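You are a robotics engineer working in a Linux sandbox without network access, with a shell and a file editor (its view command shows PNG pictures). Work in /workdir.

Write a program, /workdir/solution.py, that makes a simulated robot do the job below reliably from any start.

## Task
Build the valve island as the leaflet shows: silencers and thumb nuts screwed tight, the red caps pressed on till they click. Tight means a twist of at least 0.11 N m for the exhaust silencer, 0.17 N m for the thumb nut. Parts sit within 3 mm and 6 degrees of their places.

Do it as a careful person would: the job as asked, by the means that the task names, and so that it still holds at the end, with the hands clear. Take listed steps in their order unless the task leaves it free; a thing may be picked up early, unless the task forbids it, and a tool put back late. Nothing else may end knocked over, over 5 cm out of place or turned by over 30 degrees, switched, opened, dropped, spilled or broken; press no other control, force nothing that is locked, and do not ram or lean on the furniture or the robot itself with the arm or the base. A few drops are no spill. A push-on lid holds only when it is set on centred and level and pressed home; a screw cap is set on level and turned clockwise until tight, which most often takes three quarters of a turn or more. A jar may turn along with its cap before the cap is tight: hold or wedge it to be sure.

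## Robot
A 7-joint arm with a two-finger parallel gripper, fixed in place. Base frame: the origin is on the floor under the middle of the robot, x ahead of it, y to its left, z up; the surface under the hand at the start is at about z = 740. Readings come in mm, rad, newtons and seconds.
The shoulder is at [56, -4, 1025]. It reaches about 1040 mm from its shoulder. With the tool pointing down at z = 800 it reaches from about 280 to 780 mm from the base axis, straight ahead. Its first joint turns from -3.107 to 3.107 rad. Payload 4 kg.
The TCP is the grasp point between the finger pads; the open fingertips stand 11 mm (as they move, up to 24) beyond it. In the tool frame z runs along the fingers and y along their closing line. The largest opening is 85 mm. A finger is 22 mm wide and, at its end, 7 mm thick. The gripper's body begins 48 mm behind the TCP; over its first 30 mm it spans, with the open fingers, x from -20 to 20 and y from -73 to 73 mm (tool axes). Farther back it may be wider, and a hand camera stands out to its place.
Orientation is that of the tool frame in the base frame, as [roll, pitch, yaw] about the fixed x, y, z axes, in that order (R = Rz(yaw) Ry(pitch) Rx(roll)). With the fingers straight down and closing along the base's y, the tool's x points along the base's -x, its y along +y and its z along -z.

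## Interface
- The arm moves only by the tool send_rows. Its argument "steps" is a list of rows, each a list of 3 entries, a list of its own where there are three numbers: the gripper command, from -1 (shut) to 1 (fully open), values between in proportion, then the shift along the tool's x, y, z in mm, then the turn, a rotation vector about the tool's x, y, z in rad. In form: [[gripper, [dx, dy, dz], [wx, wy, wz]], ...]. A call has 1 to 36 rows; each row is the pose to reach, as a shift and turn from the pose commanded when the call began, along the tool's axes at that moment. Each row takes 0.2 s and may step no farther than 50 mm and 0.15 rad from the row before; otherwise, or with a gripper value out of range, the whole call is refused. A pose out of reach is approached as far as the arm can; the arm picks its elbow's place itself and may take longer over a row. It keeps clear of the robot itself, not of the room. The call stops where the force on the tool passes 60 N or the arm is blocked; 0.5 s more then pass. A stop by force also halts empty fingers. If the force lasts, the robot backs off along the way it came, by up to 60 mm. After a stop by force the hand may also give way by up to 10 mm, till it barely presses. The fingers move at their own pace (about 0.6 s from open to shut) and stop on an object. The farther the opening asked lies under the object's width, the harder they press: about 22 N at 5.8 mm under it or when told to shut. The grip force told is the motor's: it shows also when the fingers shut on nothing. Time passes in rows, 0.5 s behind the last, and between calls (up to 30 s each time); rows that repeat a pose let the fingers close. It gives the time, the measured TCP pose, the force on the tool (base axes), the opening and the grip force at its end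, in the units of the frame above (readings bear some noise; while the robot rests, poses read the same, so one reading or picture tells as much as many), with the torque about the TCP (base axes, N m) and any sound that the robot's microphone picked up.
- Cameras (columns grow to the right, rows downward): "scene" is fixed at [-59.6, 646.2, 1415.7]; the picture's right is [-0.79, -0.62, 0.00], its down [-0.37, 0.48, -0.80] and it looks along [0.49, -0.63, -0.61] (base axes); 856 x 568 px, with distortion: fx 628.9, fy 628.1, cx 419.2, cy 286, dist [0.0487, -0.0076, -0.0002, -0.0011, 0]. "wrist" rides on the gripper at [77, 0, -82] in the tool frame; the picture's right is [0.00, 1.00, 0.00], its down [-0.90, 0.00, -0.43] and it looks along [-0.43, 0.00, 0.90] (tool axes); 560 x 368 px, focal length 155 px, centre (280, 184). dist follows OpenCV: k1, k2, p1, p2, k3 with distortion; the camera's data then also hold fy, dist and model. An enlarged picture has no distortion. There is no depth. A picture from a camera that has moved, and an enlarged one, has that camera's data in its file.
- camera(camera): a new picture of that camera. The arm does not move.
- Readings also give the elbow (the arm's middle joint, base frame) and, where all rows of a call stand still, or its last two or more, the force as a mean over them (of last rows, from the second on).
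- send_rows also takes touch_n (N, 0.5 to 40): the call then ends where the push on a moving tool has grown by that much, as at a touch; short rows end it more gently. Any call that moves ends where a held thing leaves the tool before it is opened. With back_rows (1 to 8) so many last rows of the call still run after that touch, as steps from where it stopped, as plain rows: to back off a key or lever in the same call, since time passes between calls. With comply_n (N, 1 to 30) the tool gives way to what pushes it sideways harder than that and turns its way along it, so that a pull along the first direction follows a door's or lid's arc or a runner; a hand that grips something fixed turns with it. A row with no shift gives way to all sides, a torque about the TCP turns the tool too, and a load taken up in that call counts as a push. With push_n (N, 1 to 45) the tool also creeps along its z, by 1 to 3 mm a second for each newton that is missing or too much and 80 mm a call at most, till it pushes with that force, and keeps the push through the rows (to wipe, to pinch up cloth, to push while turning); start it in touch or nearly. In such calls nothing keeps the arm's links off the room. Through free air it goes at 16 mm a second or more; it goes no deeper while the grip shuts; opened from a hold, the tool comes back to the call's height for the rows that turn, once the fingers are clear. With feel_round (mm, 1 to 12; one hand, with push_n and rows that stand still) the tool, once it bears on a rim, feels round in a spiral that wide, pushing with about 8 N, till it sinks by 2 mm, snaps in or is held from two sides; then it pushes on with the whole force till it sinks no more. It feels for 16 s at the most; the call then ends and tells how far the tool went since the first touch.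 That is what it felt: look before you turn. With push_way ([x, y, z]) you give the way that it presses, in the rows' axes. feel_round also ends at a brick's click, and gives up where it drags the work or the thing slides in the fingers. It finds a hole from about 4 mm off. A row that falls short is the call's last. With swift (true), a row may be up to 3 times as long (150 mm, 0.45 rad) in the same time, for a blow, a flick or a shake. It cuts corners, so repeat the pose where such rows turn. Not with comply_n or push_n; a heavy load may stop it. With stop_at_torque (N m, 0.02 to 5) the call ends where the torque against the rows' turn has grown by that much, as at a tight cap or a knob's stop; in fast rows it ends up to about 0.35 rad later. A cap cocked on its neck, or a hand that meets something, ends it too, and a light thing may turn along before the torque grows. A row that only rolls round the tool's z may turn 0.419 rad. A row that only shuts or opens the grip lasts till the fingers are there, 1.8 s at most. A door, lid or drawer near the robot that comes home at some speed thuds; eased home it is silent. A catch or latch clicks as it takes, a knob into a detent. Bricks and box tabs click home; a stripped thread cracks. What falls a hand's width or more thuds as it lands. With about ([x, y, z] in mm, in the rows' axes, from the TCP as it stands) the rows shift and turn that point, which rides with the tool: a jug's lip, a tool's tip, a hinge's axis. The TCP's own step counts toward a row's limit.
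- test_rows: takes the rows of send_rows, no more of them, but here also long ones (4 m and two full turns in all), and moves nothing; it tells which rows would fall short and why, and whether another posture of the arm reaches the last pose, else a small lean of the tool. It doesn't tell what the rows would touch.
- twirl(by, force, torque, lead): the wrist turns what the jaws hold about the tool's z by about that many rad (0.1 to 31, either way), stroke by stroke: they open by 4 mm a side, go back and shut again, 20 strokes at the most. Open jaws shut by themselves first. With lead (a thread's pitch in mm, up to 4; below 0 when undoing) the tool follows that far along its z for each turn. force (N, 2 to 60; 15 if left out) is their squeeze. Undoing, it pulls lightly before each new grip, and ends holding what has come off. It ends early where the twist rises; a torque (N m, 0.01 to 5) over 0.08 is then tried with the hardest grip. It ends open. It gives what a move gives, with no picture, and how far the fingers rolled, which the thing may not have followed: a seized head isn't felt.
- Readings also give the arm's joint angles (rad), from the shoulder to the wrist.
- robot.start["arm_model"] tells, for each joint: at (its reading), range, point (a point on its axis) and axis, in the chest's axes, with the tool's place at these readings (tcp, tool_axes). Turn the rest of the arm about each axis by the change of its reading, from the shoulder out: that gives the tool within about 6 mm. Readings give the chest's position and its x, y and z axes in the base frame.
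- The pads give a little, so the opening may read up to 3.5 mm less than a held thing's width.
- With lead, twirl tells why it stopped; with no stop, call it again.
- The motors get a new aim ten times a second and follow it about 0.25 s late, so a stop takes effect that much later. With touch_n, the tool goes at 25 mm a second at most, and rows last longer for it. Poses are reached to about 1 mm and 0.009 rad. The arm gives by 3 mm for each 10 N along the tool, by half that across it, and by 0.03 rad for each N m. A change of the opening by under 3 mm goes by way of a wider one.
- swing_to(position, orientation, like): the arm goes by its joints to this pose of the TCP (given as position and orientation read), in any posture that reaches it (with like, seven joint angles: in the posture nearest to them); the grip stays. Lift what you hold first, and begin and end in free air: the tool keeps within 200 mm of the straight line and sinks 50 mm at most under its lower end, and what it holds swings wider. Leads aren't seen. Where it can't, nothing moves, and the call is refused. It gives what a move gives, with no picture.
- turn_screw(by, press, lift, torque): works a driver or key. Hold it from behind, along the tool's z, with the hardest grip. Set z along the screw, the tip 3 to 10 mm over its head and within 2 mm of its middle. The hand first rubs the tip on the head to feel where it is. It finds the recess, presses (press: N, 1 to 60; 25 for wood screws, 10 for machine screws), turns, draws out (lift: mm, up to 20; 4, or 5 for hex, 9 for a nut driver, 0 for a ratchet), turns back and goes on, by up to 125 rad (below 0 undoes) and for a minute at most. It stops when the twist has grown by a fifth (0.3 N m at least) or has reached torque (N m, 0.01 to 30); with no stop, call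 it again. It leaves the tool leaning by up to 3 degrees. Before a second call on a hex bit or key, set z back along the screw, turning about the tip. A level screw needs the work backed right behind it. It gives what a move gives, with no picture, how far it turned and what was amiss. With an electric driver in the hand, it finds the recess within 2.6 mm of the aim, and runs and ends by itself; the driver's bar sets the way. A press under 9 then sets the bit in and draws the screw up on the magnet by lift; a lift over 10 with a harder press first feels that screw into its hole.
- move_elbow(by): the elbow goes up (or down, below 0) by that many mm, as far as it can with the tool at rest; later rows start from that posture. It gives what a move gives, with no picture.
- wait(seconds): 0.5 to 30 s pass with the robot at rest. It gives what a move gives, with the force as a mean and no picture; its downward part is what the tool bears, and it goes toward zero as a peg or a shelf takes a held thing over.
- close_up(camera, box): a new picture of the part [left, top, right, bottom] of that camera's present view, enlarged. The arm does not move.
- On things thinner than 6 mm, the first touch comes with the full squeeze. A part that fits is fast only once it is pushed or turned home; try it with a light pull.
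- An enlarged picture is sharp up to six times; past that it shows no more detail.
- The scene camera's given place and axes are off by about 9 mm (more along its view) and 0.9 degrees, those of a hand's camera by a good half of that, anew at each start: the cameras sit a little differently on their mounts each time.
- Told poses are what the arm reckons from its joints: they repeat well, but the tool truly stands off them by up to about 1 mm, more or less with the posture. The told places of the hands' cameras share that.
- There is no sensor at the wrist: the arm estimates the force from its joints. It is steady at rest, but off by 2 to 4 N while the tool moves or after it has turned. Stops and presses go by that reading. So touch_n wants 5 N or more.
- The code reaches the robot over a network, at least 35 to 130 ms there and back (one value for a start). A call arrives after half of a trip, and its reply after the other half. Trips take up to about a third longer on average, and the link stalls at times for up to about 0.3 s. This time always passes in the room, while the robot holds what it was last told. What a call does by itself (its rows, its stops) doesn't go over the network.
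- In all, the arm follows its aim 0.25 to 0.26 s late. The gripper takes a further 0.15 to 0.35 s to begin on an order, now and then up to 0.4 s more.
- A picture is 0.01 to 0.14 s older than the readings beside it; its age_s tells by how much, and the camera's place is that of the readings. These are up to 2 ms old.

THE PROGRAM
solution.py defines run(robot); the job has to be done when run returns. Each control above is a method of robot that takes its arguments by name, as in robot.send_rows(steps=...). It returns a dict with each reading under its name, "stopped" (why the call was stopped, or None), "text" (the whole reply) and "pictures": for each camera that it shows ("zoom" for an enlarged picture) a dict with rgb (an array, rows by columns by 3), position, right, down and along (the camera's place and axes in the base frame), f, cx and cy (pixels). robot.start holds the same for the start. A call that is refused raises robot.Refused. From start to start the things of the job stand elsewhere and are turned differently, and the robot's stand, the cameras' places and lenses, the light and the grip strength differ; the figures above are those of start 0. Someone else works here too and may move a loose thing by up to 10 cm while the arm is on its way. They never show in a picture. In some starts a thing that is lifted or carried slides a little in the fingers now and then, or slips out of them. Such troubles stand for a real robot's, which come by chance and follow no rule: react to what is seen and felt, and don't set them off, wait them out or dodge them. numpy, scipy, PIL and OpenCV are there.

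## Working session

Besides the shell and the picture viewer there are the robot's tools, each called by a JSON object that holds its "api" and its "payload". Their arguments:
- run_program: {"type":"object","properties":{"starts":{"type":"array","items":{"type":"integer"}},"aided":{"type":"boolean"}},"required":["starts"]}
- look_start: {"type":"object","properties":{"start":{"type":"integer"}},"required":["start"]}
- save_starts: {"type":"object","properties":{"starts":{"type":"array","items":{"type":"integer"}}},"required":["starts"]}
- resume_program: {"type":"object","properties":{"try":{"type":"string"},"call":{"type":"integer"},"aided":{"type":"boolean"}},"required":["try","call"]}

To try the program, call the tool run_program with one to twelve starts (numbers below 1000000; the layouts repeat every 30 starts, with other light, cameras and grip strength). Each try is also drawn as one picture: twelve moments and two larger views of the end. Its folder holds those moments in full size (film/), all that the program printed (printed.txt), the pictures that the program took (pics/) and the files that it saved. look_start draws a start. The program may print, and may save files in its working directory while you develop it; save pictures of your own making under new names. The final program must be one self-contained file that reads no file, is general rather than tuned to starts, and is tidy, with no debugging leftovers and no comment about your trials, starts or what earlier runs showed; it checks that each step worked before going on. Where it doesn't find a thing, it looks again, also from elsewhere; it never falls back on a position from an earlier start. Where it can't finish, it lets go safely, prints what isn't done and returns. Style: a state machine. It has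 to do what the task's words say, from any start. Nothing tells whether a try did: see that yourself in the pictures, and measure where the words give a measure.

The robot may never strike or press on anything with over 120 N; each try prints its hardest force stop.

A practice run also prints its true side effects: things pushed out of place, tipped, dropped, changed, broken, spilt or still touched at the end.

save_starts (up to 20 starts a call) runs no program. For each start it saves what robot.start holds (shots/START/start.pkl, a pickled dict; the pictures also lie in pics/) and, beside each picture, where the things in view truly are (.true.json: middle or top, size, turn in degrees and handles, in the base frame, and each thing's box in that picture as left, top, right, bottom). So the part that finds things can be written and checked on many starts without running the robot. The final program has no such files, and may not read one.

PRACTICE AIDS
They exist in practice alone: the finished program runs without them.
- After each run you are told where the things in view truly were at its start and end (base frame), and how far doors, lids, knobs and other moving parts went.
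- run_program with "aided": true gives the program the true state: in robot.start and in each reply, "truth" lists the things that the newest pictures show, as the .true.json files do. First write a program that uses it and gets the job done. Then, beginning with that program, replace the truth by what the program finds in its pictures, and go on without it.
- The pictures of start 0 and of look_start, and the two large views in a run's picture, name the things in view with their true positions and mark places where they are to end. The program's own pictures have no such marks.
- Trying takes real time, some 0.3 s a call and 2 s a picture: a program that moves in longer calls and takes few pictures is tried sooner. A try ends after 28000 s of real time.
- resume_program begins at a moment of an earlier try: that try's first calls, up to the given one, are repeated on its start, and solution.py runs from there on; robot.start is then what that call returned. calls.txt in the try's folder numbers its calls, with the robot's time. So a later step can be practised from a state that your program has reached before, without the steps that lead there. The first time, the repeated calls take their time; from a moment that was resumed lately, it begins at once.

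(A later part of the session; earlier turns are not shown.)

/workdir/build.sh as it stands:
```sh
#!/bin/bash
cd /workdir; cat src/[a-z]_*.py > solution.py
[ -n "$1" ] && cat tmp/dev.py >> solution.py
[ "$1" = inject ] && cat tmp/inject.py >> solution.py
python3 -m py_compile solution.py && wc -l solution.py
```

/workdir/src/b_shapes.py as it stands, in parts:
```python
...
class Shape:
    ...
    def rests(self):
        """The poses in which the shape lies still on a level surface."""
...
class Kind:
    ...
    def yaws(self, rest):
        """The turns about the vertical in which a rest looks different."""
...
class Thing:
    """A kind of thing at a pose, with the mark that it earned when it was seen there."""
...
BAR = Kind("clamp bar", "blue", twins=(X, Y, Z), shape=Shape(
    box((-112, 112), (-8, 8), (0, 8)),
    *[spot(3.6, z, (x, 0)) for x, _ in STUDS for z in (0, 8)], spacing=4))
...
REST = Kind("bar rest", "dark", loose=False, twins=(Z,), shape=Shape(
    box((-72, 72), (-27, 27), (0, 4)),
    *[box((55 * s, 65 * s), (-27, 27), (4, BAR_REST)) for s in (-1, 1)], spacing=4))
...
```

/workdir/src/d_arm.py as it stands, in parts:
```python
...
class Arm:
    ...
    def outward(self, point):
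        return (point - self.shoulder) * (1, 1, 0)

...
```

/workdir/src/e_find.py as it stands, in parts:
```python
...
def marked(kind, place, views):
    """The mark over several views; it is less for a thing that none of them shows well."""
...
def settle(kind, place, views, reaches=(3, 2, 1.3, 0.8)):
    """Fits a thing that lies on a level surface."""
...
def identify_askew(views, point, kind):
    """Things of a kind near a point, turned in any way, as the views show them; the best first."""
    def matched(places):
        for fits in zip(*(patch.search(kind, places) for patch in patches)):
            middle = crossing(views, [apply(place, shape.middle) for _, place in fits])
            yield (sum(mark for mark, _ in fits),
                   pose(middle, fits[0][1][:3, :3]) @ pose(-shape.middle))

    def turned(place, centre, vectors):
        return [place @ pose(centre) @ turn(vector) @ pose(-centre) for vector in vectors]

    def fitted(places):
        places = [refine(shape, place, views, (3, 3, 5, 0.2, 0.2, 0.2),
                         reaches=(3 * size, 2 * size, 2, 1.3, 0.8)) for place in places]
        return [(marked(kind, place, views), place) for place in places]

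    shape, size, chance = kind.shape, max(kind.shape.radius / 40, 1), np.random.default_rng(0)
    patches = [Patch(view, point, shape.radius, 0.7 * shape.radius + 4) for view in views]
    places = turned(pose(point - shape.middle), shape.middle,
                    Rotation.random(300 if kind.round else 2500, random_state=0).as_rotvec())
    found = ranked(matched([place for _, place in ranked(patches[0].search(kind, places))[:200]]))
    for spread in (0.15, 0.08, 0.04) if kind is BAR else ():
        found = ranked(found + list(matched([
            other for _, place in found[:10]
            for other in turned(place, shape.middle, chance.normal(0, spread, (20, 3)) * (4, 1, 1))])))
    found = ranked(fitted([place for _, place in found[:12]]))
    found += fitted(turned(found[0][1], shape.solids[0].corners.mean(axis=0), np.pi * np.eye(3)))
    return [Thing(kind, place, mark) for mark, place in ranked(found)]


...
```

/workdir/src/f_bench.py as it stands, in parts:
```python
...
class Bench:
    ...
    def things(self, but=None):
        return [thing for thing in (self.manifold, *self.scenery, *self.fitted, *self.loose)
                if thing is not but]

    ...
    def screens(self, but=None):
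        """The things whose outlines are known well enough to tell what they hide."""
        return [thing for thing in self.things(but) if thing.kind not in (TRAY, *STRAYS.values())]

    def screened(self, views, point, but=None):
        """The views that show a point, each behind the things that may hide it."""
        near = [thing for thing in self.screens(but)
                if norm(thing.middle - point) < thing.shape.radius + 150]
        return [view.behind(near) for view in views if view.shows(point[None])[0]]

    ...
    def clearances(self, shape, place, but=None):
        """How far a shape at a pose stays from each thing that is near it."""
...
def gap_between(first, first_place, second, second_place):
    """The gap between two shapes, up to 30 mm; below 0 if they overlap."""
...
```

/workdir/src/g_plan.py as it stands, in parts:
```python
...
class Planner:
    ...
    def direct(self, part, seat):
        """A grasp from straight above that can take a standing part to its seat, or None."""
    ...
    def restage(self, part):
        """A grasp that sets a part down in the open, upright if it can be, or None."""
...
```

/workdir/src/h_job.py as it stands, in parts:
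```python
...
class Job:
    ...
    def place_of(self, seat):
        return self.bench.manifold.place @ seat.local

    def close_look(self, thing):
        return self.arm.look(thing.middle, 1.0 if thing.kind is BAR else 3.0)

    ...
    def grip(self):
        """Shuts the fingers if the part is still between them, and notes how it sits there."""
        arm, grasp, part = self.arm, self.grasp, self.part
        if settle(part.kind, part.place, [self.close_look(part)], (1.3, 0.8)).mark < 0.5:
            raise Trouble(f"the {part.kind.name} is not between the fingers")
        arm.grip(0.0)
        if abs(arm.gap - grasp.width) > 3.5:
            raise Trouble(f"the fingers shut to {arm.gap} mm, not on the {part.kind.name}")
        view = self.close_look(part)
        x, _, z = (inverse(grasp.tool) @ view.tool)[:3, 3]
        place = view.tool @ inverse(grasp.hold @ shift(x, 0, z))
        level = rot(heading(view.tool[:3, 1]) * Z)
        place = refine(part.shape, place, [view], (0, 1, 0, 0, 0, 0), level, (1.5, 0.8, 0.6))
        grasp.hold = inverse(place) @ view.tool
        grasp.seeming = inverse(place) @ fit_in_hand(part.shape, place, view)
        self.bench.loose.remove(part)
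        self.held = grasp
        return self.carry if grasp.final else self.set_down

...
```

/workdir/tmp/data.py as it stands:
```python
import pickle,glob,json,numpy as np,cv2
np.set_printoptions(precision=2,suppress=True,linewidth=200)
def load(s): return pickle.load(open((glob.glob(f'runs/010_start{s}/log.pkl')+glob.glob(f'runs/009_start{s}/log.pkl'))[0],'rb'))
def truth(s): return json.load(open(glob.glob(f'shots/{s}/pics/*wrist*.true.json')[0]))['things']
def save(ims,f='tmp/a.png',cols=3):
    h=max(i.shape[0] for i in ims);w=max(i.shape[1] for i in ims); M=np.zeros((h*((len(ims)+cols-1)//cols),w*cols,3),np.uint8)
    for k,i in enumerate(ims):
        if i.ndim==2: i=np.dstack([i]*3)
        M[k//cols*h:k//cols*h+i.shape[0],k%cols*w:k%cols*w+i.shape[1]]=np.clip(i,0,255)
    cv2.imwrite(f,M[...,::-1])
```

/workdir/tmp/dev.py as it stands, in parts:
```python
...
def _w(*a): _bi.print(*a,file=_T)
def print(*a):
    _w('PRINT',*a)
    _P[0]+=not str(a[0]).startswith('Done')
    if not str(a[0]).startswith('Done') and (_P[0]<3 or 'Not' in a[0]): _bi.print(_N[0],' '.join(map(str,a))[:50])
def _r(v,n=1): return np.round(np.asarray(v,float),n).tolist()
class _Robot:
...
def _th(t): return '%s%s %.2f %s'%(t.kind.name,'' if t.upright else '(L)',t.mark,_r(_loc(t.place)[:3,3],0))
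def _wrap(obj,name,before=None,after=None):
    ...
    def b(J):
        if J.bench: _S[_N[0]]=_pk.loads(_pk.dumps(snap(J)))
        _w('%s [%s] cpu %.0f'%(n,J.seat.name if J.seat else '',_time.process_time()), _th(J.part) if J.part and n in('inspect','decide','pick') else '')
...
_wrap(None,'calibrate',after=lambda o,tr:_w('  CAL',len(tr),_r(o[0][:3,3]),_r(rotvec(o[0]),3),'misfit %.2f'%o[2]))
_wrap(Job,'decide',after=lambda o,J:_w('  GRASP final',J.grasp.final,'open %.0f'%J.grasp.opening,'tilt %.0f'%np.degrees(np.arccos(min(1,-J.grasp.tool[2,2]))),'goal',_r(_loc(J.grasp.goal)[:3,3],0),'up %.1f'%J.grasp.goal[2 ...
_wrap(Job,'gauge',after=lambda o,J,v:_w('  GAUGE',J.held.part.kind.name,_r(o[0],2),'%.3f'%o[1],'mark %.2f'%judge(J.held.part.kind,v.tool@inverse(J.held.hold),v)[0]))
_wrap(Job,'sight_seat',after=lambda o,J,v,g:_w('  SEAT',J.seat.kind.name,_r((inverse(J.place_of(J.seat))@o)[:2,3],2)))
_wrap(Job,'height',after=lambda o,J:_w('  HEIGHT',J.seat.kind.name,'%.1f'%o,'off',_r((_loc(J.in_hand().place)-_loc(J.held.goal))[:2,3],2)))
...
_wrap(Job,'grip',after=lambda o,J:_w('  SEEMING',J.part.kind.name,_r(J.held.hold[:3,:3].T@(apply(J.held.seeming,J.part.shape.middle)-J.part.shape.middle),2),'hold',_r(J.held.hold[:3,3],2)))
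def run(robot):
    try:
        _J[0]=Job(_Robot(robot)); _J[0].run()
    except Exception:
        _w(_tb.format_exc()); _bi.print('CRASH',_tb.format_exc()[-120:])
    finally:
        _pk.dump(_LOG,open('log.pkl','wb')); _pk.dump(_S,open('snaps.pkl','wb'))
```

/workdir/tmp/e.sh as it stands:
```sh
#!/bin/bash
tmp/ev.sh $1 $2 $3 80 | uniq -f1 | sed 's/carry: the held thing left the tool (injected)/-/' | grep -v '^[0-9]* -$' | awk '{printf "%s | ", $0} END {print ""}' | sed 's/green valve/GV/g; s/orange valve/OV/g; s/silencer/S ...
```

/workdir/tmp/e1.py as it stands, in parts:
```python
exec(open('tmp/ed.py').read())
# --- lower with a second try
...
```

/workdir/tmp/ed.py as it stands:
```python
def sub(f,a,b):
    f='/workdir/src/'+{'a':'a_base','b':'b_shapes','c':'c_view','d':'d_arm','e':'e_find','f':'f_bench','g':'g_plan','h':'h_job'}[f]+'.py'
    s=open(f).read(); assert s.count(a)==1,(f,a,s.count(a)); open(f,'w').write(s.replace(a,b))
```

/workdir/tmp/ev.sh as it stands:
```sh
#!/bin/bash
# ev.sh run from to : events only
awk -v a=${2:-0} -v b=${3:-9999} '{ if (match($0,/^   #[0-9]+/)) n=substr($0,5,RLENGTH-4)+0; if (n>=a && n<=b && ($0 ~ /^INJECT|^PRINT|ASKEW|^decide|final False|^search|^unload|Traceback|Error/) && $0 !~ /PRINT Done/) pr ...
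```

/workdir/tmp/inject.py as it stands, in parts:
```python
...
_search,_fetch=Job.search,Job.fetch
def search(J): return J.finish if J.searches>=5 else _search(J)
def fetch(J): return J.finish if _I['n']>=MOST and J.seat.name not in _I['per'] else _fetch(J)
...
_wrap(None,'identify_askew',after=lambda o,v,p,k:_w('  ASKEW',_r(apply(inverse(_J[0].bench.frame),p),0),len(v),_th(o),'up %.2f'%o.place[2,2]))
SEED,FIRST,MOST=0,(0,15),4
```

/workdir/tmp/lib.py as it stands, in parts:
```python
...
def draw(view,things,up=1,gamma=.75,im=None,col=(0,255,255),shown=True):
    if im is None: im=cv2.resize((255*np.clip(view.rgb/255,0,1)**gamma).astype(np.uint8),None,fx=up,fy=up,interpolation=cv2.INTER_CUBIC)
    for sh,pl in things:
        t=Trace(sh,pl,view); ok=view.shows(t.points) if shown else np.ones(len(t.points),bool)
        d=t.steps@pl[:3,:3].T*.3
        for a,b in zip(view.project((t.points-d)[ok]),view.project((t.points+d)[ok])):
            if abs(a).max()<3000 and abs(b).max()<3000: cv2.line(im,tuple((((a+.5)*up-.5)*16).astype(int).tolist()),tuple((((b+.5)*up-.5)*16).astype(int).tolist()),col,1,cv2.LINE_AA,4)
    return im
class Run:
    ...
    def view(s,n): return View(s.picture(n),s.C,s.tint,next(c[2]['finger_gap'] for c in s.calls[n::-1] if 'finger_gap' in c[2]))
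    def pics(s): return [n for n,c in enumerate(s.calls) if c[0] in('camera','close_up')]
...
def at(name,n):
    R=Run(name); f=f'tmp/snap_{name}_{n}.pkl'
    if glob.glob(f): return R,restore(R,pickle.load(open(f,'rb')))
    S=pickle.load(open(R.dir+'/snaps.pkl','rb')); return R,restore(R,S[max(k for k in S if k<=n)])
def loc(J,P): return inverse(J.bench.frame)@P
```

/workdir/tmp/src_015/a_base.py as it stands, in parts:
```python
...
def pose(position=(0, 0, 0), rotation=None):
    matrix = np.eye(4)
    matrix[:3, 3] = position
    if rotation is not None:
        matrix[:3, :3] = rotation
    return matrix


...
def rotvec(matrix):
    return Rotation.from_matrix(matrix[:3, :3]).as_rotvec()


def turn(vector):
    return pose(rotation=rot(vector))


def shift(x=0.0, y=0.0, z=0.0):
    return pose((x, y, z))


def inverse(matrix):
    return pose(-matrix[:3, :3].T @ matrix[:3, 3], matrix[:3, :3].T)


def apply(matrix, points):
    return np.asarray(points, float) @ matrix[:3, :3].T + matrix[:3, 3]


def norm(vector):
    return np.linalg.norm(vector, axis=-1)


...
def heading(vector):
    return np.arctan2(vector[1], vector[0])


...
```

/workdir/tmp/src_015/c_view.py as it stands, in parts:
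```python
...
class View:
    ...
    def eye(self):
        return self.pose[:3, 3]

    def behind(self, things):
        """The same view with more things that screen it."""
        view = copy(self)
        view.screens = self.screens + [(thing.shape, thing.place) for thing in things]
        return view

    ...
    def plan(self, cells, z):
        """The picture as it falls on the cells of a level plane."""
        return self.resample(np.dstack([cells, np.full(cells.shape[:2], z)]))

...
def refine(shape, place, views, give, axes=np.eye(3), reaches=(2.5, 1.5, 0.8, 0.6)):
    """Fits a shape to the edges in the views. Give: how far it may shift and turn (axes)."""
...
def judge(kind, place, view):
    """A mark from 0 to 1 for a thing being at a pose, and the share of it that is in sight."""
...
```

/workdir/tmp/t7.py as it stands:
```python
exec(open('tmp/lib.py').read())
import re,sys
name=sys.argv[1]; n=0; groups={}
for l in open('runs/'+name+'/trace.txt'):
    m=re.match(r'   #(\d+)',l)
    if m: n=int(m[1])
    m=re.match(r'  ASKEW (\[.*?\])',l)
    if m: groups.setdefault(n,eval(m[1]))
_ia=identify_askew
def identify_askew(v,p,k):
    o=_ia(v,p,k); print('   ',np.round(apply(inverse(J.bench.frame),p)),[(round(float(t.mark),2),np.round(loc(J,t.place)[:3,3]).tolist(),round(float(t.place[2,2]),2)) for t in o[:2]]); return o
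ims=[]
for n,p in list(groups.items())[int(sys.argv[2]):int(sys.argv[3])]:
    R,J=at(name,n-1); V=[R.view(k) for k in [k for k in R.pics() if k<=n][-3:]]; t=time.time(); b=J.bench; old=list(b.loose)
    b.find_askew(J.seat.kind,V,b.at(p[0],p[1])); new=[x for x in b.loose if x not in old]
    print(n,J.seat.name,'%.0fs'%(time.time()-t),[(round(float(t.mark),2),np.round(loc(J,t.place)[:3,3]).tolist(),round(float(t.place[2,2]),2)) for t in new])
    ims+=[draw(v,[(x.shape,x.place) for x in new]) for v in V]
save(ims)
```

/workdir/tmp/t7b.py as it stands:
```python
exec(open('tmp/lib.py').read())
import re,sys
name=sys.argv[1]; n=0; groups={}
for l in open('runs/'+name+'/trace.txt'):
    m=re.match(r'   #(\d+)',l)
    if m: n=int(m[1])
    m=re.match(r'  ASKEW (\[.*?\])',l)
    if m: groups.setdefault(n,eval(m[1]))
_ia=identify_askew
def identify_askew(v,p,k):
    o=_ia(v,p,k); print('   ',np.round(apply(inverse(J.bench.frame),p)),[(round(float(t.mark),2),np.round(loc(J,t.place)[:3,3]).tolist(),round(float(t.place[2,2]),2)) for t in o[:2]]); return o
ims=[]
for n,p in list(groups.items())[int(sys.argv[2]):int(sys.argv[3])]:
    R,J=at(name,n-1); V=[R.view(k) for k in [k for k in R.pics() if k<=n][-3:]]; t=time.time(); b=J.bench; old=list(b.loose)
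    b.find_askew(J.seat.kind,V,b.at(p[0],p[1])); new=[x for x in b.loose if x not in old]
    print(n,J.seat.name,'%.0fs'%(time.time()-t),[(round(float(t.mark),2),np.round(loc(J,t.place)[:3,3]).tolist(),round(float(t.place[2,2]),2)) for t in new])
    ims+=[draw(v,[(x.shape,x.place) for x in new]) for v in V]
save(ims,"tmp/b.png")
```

```bash
cd /workdir; cat > tmp/t6.py <<'E'
exec(open('tmp/lib.py').read())
R,J=at('015_start17',233); b=J.bench; ks=[k for k in R.pics() if k<=234][-3:]; V=[R.view(k) for k in ks]; p=apply(b.frame,(97,-27,31))
near=b.screened(V,p); o=identify_askew(near,p,BAR)
for t in o[:5]: print(round(t.mark,2),np.round(loc(J,t.place)[:3],2).tolist(),[(x.kind.name,round(gap_between(t.shape,t.place,x.shape,x.place),1)) for x in b.things() if gap_between(t.shape,t.place,x.shape,x.place)<1])
pl=b.frame@shift(16,-24,28); pl=refine(BAR.shape,pl,near,(3,3,3,.2,.05,.05)); print(marked(BAR,pl,near),np.round(loc(J,pl)[:3],2).tolist())
ims=[draw(v,[(BAR.shape,o[0].place)],up=1) for v in near]+[draw(v,[]) for v in near]
save(ims)
E
python3 tmp/t6.py
```

```text
0.89 [[-1.0, -0.02, -0.0, 15.74], [0.02, -1.0, -0.01, -25.02], [-0.0, -0.01, 1.0, 26.96]] [('green valve', np.float64(-1.1)), ('green valve', np.float64(-0.7)), ('orange valve', np.float64(-0.7)), ('orange valve', np.float64(-0.7)), ('blanking block', np.float64(-0.7))]
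0.89 [[-1.0, -0.02, -0.0, 15.75], [0.02, -1.0, -0.01, -25.04], [-0.0, -0.01, 1.0, 26.97]] [('green valve', np.float64(-1.1)), ('green valve', np.float64(-0.7)), ('orange valve', np.float64(-0.7)), ('orange valve', np.float64(-0.7)), ('blanking block', np.float64(-0.7))]
0.89 [[1.0, 0.02, -0.0, 15.74], [-0.02, 1.0, -0.01, -25.02], [0.0, 0.01, 1.0, 26.97]] [('green valve', np.float64(-1.1)), ('green valve', np.float64(-0.7)), ('orange valve', np.float64(-0.7)), ('orange valve', np.float64(-0.7)), ('blanking block', np.float64(-0.7))]
0.89 [[1.0, 0.02, -0.0, 15.74], [-0.02, 1.0, -0.01, -25.02], [0.0, 0.01, 1.0, 26.97]] [('green valve', np.float64(-1.1)), ('green valve', np.float64(-0.7)), ('orange valve', np.float64(-0.7)), ('orange valve', np.float64(-0.7)), ('blanking block', np.float64(-0.7))]
0.77 [[-1.0, -0.01, -0.02, 15.57], [0.02, -0.59, -0.81, -21.86], [0.0, -0.81, 0.59, 28.73]] [('green valve', np.float64(-3.6)), ('green valve', np.float64(-2.0)), ('orange valve', np.float64(-3.5)), ('orange valve', np.float64(-2.1)), ('blanking block', np.float64(-3.4))]
0.8857572425221121 [[1.0, 0.02, -0.0, 15.67], [-0.02, 1.0, -0.0, -24.82], [0.0, 0.0, 1.0, 26.74]]
```

View /workdir/tmp/a.png

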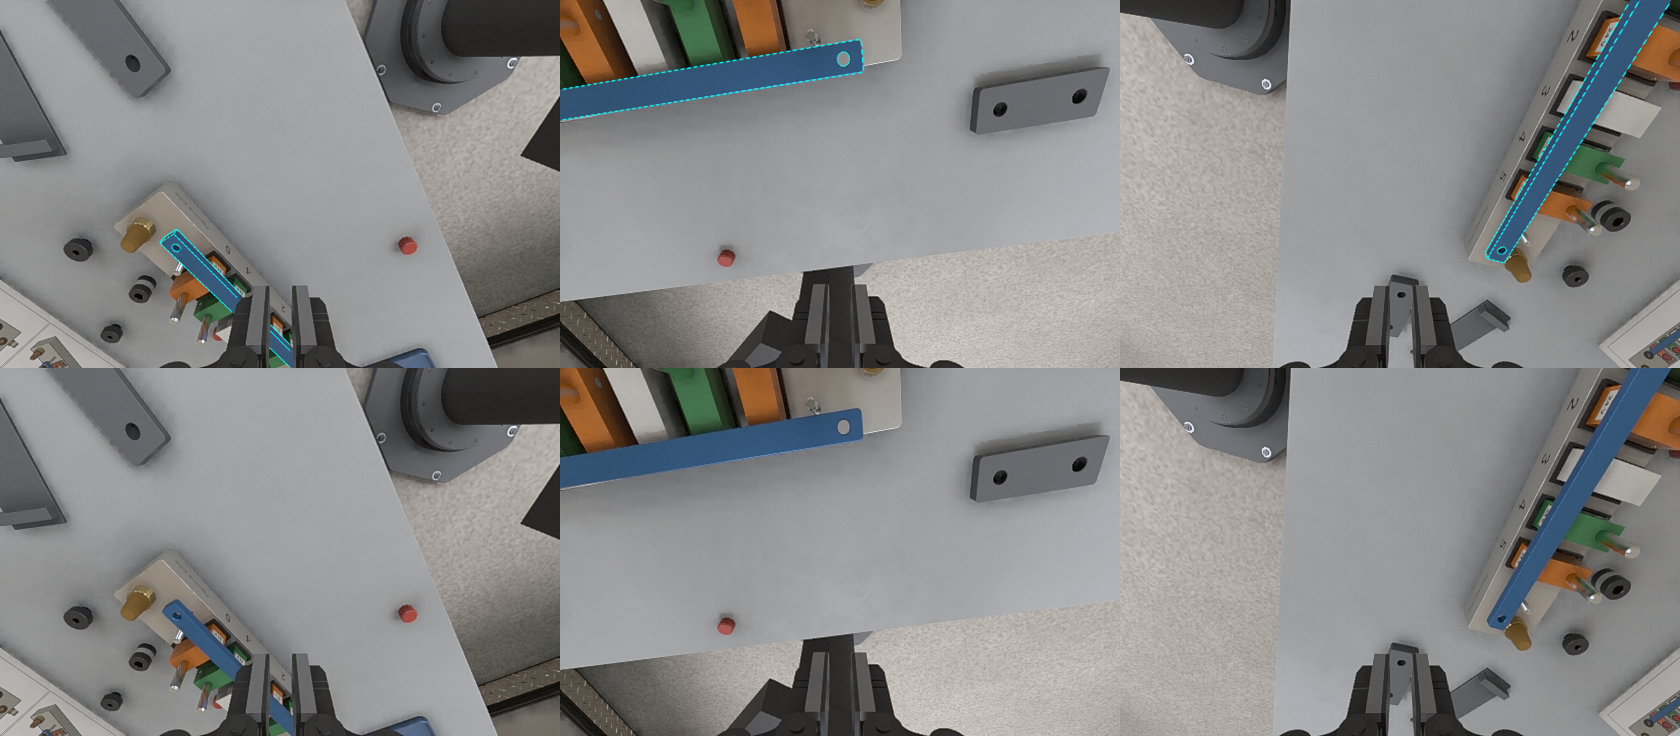

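```bash
cd /workdir; cat > tmp/p1.py <<'E'
exec(open('tmp/ed.py').read())
sub('e','''    places = turned(pose(point - shape.middle), shape.middle,
                    Rotation.random(300 if kind.round else 2500, random_state=0).as_rotvec())
''','''    vectors = [*Rotation.random(300 if kind.round else 2000, random_state=0).as_rotvec(),
               *(rotvec(turn(yaw * Z) @ rest) for rest in kind.rests for yaw in kind.yaws(rest))]
    places = turned(pose(point - shape.middle), shape.middle, vectors)
''')
sub('e','''    found += fitted(turned(found[0][1], shape.solids[0].corners.mean(axis=0), np.pi * np.eye(3)))
''','''    vectors = np.pi * np.array([X / 4, X / 2, -X / 4, X, Y, Z])
    found += fitted(turned(found[0][1], shape.solids[0].corners.mean(axis=0), vectors))
''')
E
python3 tmp/p1.py; export OMP_NUM_THREADS=1 OPENBLAS_NUM_THREADS=1; (python3 tmp/t7.py 015_start15 0 2; python3 tmp/t7.py 015_start8 0 4;  python3 tmp/t7.py 015_start1 0 1) > tmp/o1.txt 2>&1 &  python3 tmp/t7b.py 015_start17 0 3; wait; cat tmp/o1.txt; tmp/e.sh 015_start11 0 400 1500
```

```text
    [ 17. -25.  35.] [(0.56, [2.0, -27.0, 31.0], 0.69), (0.53, [2.0, -24.0, 31.0], 0.97)]
    [ 45. -25.  35.] [(0.86, [15.0, -25.0, 28.0], 1.0), (0.82, [16.0, -25.0, 28.0], 0.99)]
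221 clamp bar on the studs 13s [(0.86, [15.0, -25.0, 28.0], 1.0)]
    [ 55. -24.  27.] [(0.3, [83.0, 8.0, -32.0], 0.18), (0.29, [86.0, 6.0, -34.0], 0.52)]
    [ 97. -27.  31.] [(0.9, [16.0, -25.0, 27.0], 1.0), (0.89, [16.0, -25.0, 27.0], 1.0)]
234 clamp bar on the studs 13s [(0.9, [16.0, -25.0, 27.0], 1.0)]
    [-58. -21.  27.] [(0.24, [-4.0, -8.0, 33.0], 0.59), (0.24, [-4.0, -8.0, 33.0], 0.59)]
    [ 13. -24.  31.] [(0.23, [-5.0, -34.0, 50.0], 0.53), (0.23, [-5.0, -34.0, 50.0], 0.53)]
    [-83. -18.  27.] [(0.24, [-38.0, 1.0, -58.0], 0.55), (0.22, [-63.0, 3.0, -12.0], 0.67)]
249 clamp bar on the studs 20s []
    [27. -3. 15.] [(0.9, [26.0, -13.0, 33.0], -1.0), (0.9, [26.0, -13.0, 33.0], -1.0)]
165 green valve in pocket 4 4s [(0.84, [26.0, -13.0, 5.0], 1.0)]
    [ 25. -26.  23.] [(0.88, [26.0, -13.0, 33.0], -1.0), (0.88, [26.0, -13.0, 33.0], -1.0)]
173 green valve in pocket 4 4s [(0.88, [26.0, -13.0, 5.0], 1.0)]
    [-98.  22.  19.] [(0.81, [-97.0, 23.0, -0.0], 1.0), (0.81, [-97.0, 23.0, -0.0], 1.0)]
92 silencer in port 2 2s [(0.81, [-97.0, 23.0, -0.0], 1.0)]
    [-39.  -9.  15.] [(0.88, [-53.0, -5.0, 14.0], 0.01), (0.88, [-53.0, -5.0, 14.0], 0.01)]
241 green valve in pocket 4 4s [(0.88, [-53.0, -5.0, 14.0], 0.01)]
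    [-39.  -6.  19.] [(0.87, [-53.0, -5.0, 14.0], -0.0), (0.87, [-53.0, -5.0, 14.0], -0.0)]
250 green valve in pocket 4 4s [(0.87, [-53.0, -5.0, 14.0], -0.0)]
    [46. -0. 15.] [(0.85, [41.0, -12.0, 33.0], -1.0), (0.85, [41.0, -12.0, 33.0], -1.0)]
297 green valve in pocket 4 4s [(0.79, [41.0, -12.0, 5.0], 1.0)]
    [21. -3. 19.] [(0.92, [34.0, -4.0, 15.0], 0.01), (0.79, [6.0, -4.0, 15.0], -0.04)]
157 green valve in pocket 4 4s [(0.92, [34.0, -4.0, 15.0], 0.01)]
34 d SIL 0.80 [-3,192,-31] | 66 d SIL 0.80 [208,102,-31] | 97 d GV 0.80 [-67,-141,-31] | 115 d GV 0.91 [-311,44,-27] | 135 d OV 0.85 [-207,-164,-31] | 154 d OV 0.84 [-304,-34,-27] | 162 INJECT OV in pocket 5 [-123,25,112] | 166 s | 170 d OV 0.82 [-302,-35,-27] | 189 d BLK 0.93 [393,-14,-31] | 196 INJECT BLK in pocket 3 [130,36,111] | 200 s | 208 ASKEW [225,-3,15] 2 BLK(L) 0.47 [290,-90,-45] up 0.33 | 208 ASKEW [225,-51,71] 2 BLK(L) 0.15 [164,-42,78] up 0.89 | 208 ASKEW [213,-91,67] 2 BLK(L) 0.25 [152,-28,84] up 0.14 | 208 s | 215 ASKEW [220,-94,63] 2 BLK(L) 0.19 [153,-59,83] up 0.89 | 215 ASKEW [200,-78,75] 2 BLK(L) 0.31 [132,-54,89] up 0.31 | 215 ASKEW [188,-118,35] 2 BLK(L) 0.19 [168,-47,79] up 0.17 | 215 s | 223 ASKEW [230,8,11] 2 BLK(L) 0.30 [217,-31,33] up 0.36 | 223 ASKEW [210,24,35] 2 BLK(L) 0.39 [246,-57,-10] up 0.94 | 223 ASKEW [122,-16,-5] 3 BLK(L) 0.34 [134,-10,7] up 0.11 | 223 s | 229 ASKEW [222,-190,-25] 2 BLK(L) 0.20 [284,-247,-45] up 0.88 | 229 ASKEW [202,-178,-1] 3 BLK(L) 0.11 [210,-199,47] up 0.90 | 229 ASKEW [190,-198,-25] 3 BLK(L) 0.12 [161,-215,-2] up 0.83 | 229 s | 237 ASKEW [-148,-130,15] 2 BLK(L) 0.25 [-199,-91,2] up 0.81 | 237 ASKEW [-132,-110,35] 3 BLK(L) 0.15 [-169,-48,45] up 0.66 | 237 ASKEW [40,-102,23] 2 BLK(L) 0.14 [46,-90,47] up 0.10 | 238 Not done: BLK in pocket 3,BAR on the studs,NUT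 on stu | 
```

```bash
cd /workdir; cat > tmp/t6.py <<'E'
exec(open('tmp/lib.py').read())
R,J=at('015_start11',200); ks=[k for k in R.pics() if 200<=k<=229][:12]; print(ks)
save([draw(R.view(k),[],gamma=1) for k in ks])
E
python3 tmp/t6.py
```

```text
[203, 205, 208, 210, 212, 215, 218, 220, 223, 225, 227, 229]
```

View /workdir/tmp/a.png

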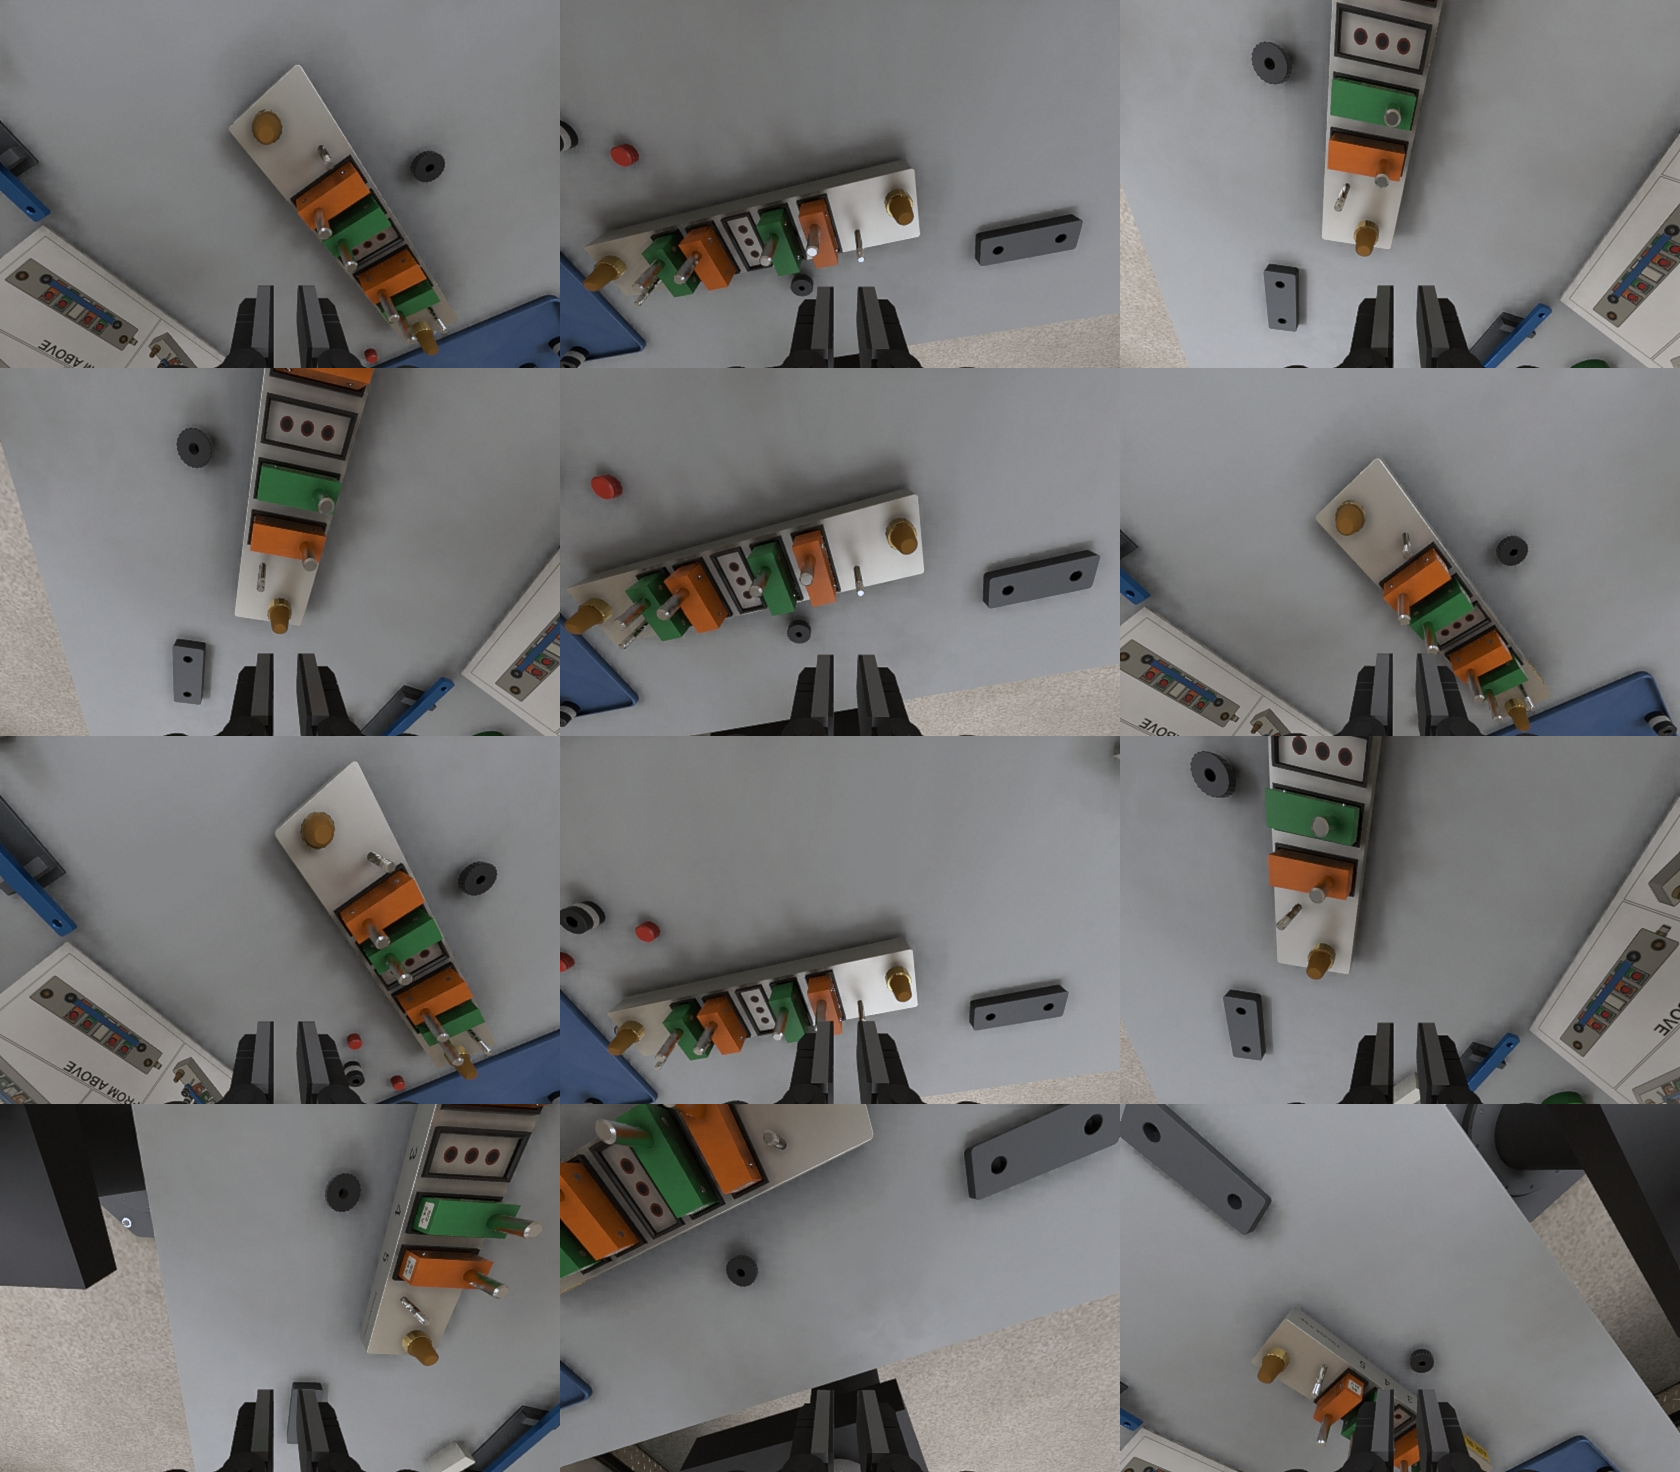

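```bash
cd /workdir; grep -n 'no way' runs/015_start14/trace.txt runs/015_start18/trace.txt | head -20;  tmp/e.sh 015_start14 190 400 400; tmp/e.sh 015_start18 500 800 900; cat tmp/t5.py
```

```text
runs/015_start14/trace.txt:324:PRINT decide: no way to take the clamp bar
runs/015_start14/trace.txt:332:PRINT decide: no way to take the clamp bar
runs/015_start14/trace.txt:340:PRINT decide: no way to take the clamp bar
runs/015_start14/trace.txt:348:PRINT decide: no way to take the clamp bar
runs/015_start14/trace.txt:356:PRINT decide: no way to take the clamp bar
runs/015_start14/trace.txt:364:PRINT decide: no way to take the clamp bar
runs/015_start14/trace.txt:372:PRINT decide: no way to take the clamp bar
runs/015_start14/trace.txt:380:PRINT decide: no way to take the clamp bar
runs/015_start14/trace.txt:388:PRINT decide: no way to take the clamp bar
runs/015_start18/trace.txt:938:PRINT decide: no way to take the red cap
runs/015_start18/trace.txt:946:PRINT decide: no way to take the red cap
runs/015_start18/trace.txt:954:PRINT decide: no way to take the red cap
runs/015_start18/trace.txt:962:PRINT decide: no way to take the red cap
runs/015_start18/trace.txt:1032:PRINT decide: no way to take the red cap
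runs/015_start18/trace.txt:1042:PRINT decide: no way to take the red cap
runs/015_start18/trace.txt:1052:PRINT decide: no way to take the red cap
runs/015_start18/trace.txt:1062:PRINT decide: no way to take the red cap
runs/015_start18/trace.txt:1072:PRINT decide: no way to take the red cap
runs/015_start18/trace.txt:1082:PRINT decide: no way to take the red cap
runs/015_start18/trace.txt:1092:PRINT decide: no way to take the red cap
193 d BAR 0.86 [346,146,-15] | 193 decide: no way to take the BAR | 197 d BAR 0.89 [346,146,-15] | 197 decide: no way to take the BAR | 201 d BAR 0.89 [346,146,-15] | 201 decide: no way to take the BAR | 205 d BAR 0.91 [346,146,-15] | 205 decide: no way to take the BAR | 209 d BAR 0.89 [346,146,-15] | 209 decide: no way to take the BAR | 213 d BAR 0.90 [346,146,-15] | 213 decide: no way to take th
500 INJECT CAP on valve 2 [-63,27,120] | 510 check: the CAP on valve 2 NOT | 514 d CAP 0.90 [-467,-167,-31] | 531 s | 536 d CAP 0.97 [-17,85,-31] | 543 INJECT CAP on valve 4 [35,13,122] | 555 check: the CAP on valve 4 NOT | 559 d CAP 0.83 [-60,43,-31] | 559 decide: no way to take the CAP | 563 d CAP 0.81 [-60,43,-31] | 563 decide: no way to take the CAP | 567 d CAP 0.85 [-60,43,-31] | 567 decide: no way to take the CAP | 571 d CAP 0.80 [-60,43,-31] | 571 decide: no way to take the CAP | 575 d CAP 0.83 [-60,44,-31] | 575 > o30 t25 [-50,90,-31] up 1.0 | 590 d CAP 0.97 [-49,91,-31] | 611 d CAP(L) 0.87 [14,48,-23] | 611 decide: no way to take the CAP | 617 d CAP(L) 0.88 [14,48,-23] | 617 decide: no way to take the CAP | 623 d CAP(L) 0.89 [14,48,-23] | 623 decide: no way to take the CAP | 629 d CAP(L) 0.85 [14,48,-23] | 629 decide: no way to take the CAP | 635 d CAP(L) 0.90 [13,48,-23] | 635 
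exec(open('tmp/lib.py').read())
import sys,collections
seed=int(sys.argv[1]); N=int(sys.argv[2]); rng=np.random.default_rng(seed); res=collections.Counter()
names=[f'014_start{s}' for s in (0,2,3,6,7,8,9,10,11,12)]
KK=[GREEN,GREEN,SILENCER,NUT,COIL,CAP,NUT,CAP,BLOCK]
if len(sys.argv)>3: KK=[globals()[k] for k in sys.argv[3].split(',')]
for it in range(N):
    nm=names[rng.integers(10)]; R,J=at(nm,32); b=J.bench; kind=KK[rng.integers(len(KK))]
    b.loose=[t for t in b.loose if t.mark>.7 or t.kind is REST]
    rest=kind.rests[rng.integers(len(kind.rests))]
    for _ in range(999):
        p=b.at(rng.uniform(-520,330),rng.uniform(-165,230)); 
        P=shift(p[0],p[1],b.floor(p))@turn(rng.uniform(0,6.3)*Z)@rest
        if b.clearances(kind.shape,shift(z=1)@P).min()>(0.5 if b.floor(p)>b.level else 12) and 250<norm(p[:2])<790 and b.clearances(kind.shape,shift(z=9)@P).min()>8: break
    part=Thing(kind,P); b.loose.append(part); seat=next(s for s in J.seats if s.kind is kind); log=[]; t0=time.time(); ok=False
    for step in range(5):
        log.append('%s up%.1f top%.0f r%.0f'%(loc(J,part.place)[:2,3].round(0),part.place[2,2],np.degrees(wrap(heading(part.place[:,2])-heading(J.arm.outward(part.middle)))),norm(J.arm.outward(part.middle))))
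        if J.plan.direct(part,J.place_of(seat)): ok=True; break
        g=J.plan.restage(part)
        if not g: break
        log[-1]+=' t%.0f/%.0f'%(np.degrees(np.arccos(min(1,-g.tool[2,2]))),np.degrees(np.arccos(min(1,-(g.goal@g.hold)[2,2]))))
        fall=kind.shape.heights(g.goal)[0]-b.level; b.loose.remove(part); part=Thing(kind,shift(z=-fall)@g.goal); b.loose.append(part)
    res[kind.name,step if ok else 'FAIL']+=1
    if not ok or step>2 or time.time()-t0>8: print(it,nm,kind.name,'OK' if ok else 'FAIL','%.1fs'%(time.time()-t0),' | '.join(log),flush=True)
print(sorted(res.items(),key=str))
```

```bash
cd /workdir; export OMP_NUM_THREADS=1 OPENBLAS_NUM_THREADS=1; cat > tmp/t8.py <<'E'
exec(open('tmp/lib.py').read())
import sys,collections
seed=int(sys.argv[1]); N=int(sys.argv[2]); rng=np.random.default_rng(seed); res=collections.Counter()
names=[f'014_start{s}' for s in (0,2,3,6,7,8,9,10,11,12)]
KK=[globals()[k] for k in sys.argv[3].split(',')]
for it in range(N):
    nm=names[rng.integers(10)]; R,J=at(nm,32); b=J.bench; kind=KK[it%len(KK)]
    b.loose=[]; k=rng.choice([i for i,s in enumerate(J.seats) if s.kind is kind]); b.fitted=[Thing(s.kind,J.place_of(s)) for s in J.seats[:k]]
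    rest=kind.rests[rng.integers(len(kind.rests))]
    for _ in range(9999):
        if kind is BAR:
            p=b.at(rng.uniform(300,420),rng.uniform(0,200)); P=shift(p[0],p[1],b.level+16)@turn(heading(b.frame[:,0])+rng.uniform(-.6,.6)*Z*0+0*Z if 0 else (heading(b.frame[:,0])+rng.uniform(-.7,.7))*Z); c=0
            if 720<norm(J.arm.outward(p))<860 and b.clearances(kind.shape,P).min()>20: b.loose.append(Thing(REST,shift(z=-16)@P)); break
            if _%50==49: R,J=at(names[rng.integers(10)],32); b=J.bench; b.loose=[]
            continue
        p=b.at(rng.uniform(-180,180),rng.uniform(-70,70)); P=shift(p[0],p[1],b.level)@turn(rng.uniform(0,6.3)*Z)@rest
        c=b.clearances(kind.shape,P).min()
        if 0.3<c<14: break
    part=Thing(kind,P); b.loose.append(part); t0=time.time()
    g=J.plan.direct(part,J.place_of(J.seats[k])) or J.plan.restage(part)
    st='FAIL' if not g else 'plain' if np.allclose(g.hold,g.take) and abs(inverse(g.hold)[0,3])<99 else 'cant'
    res[kind.name,st]+=1
    if not g or time.time()-t0>15: print(it,kind.name,st,'%.0fs'%(time.time()-t0),loc(J,P)[:2,3].round(0),'gap %.1f up %.1f top %.0f r %.0f'%(c,P[2,2],np.degrees(heading(loc(J,P)[:,2 if kind is not BAR else 0])),norm(J.arm.outward(p))),flush=True)
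print(sorted(res.items(),key=str))
E
(timeout 550 python3 tmp/t8.py 1 36 CAP,COIL,NUT > tmp/o1.txt 2>&1 &  timeout 550 python3 tmp/t8.py 2 40 BAR,SILENCER,GREEN,BLOCK > tmp/o2.txt 2>&1; wait); cat tmp/o1.txt tmp/o2.txt
```

```text
2 thumb nut FAIL 4s [162.   8.] gap 1.1 up 0.0 top -41 r 446
24 red cap plain 46s [ 46. -42.] gap 1.4 up -1.0 top -137 r 462
[(('coil', 'plain'), 12), (('red cap', 'plain'), 12), (('thumb nut', 'FAIL'), 1), (('thumb nut', 'plain'), 11)]
[(('blanking block', 'plain'), 10), (('clamp bar', 'cant'), 4), (('clamp bar', 'plain'), 6), (('green valve', 'plain'), 10), (('silencer', 'cant'), 1), (('silencer', 'plain'), 9)]
```

```bash
cd /workdir; cat > tmp/p1.py <<'E'
exec(open('tmp/ed.py').read())
sub('h','''        if settle(part.kind, part.place, [self.close_look(part)], (1.3, 0.8)).mark < 0.5:
''','''        view = self.close_look(part).behind(self.bench.screens(but=part))
        mark, share = judge(part.kind, settle(part.kind, part.place, [view], (1.3, 0.8)).place, view)
        if mark < 0.5 and share > 0.4:
''')
s=open('tmp/dev.py').read()
s=s.replace("""after=lambda o,J,v,g:_w('  SEAT',J.seat.kind.name,_r((inverse(J.place_of(J.seat))@o)[:2,3],2)))""","""after=lambda o,J,v:_w('  SEAT',J.seat.kind.name,_r((inverse(J.place_of(J.seat))@o[1])[:2,3],2),'%.2f'%o[0]))""")
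s=s.replace("""'up %.1f'%J.grasp.goal[2,2]))""","""'up %.1f'%J.grasp.goal[2,2],'' if np.allclose(J.grasp.hold,J.grasp.take) else 'CANT'))""")
s=s.replace("def run(robot):","_wrap(None,'identify_askew',after=lambda o,v,p,k:_w('  ASKEW',_r(apply(inverse(_J[0].bench.frame),p),0),len(v),_th(o[0]),'up %.2f'%o[0].place[2,2]))\ndef run(robot):")
open('tmp/dev.py','w').write(s)
s=open('tmp/inject.py').read()
s=s.replace("J.searches>=5","J.searches[J.seat.kind]>=8").replace("SEED,FIRST,MOST=0,(0,15),4","SEED,FIRST,MOST=1,(0,15),4")
s=''.join(l for l in s.splitlines(True) if 'identify_askew' not in l); open('tmp/inject.py','w').write(s)
E
python3 tmp/p1.py; ./build.sh inject; cat tmp/ev.sh
```

```text
2203 solution.py
#!/bin/bash
# ev.sh run from to : events only
awk -v a=${2:-0} -v b=${3:-9999} '{ if (match($0,/^   #[0-9]+/)) n=substr($0,5,RLENGTH-4)+0; if (n>=a && n<=b && ($0 ~ /^INJECT|^PRINT|ASKEW|^decide|final False|^search|^unload|Traceback|Error/) && $0 !~ /PRINT Done/) print n,$0 }' runs/$1/trace.txt | sed -e 's/ cpu [0-9]*//; s/\.0\([],]\)/\1/g; s/, /,/g; s/PRINT //; s/ *GRASP final False/ >/; s/decide \[[^]]*\]/d/; s/search \[[^]]*\]/s/' | cut -c1-${4:-95}
```

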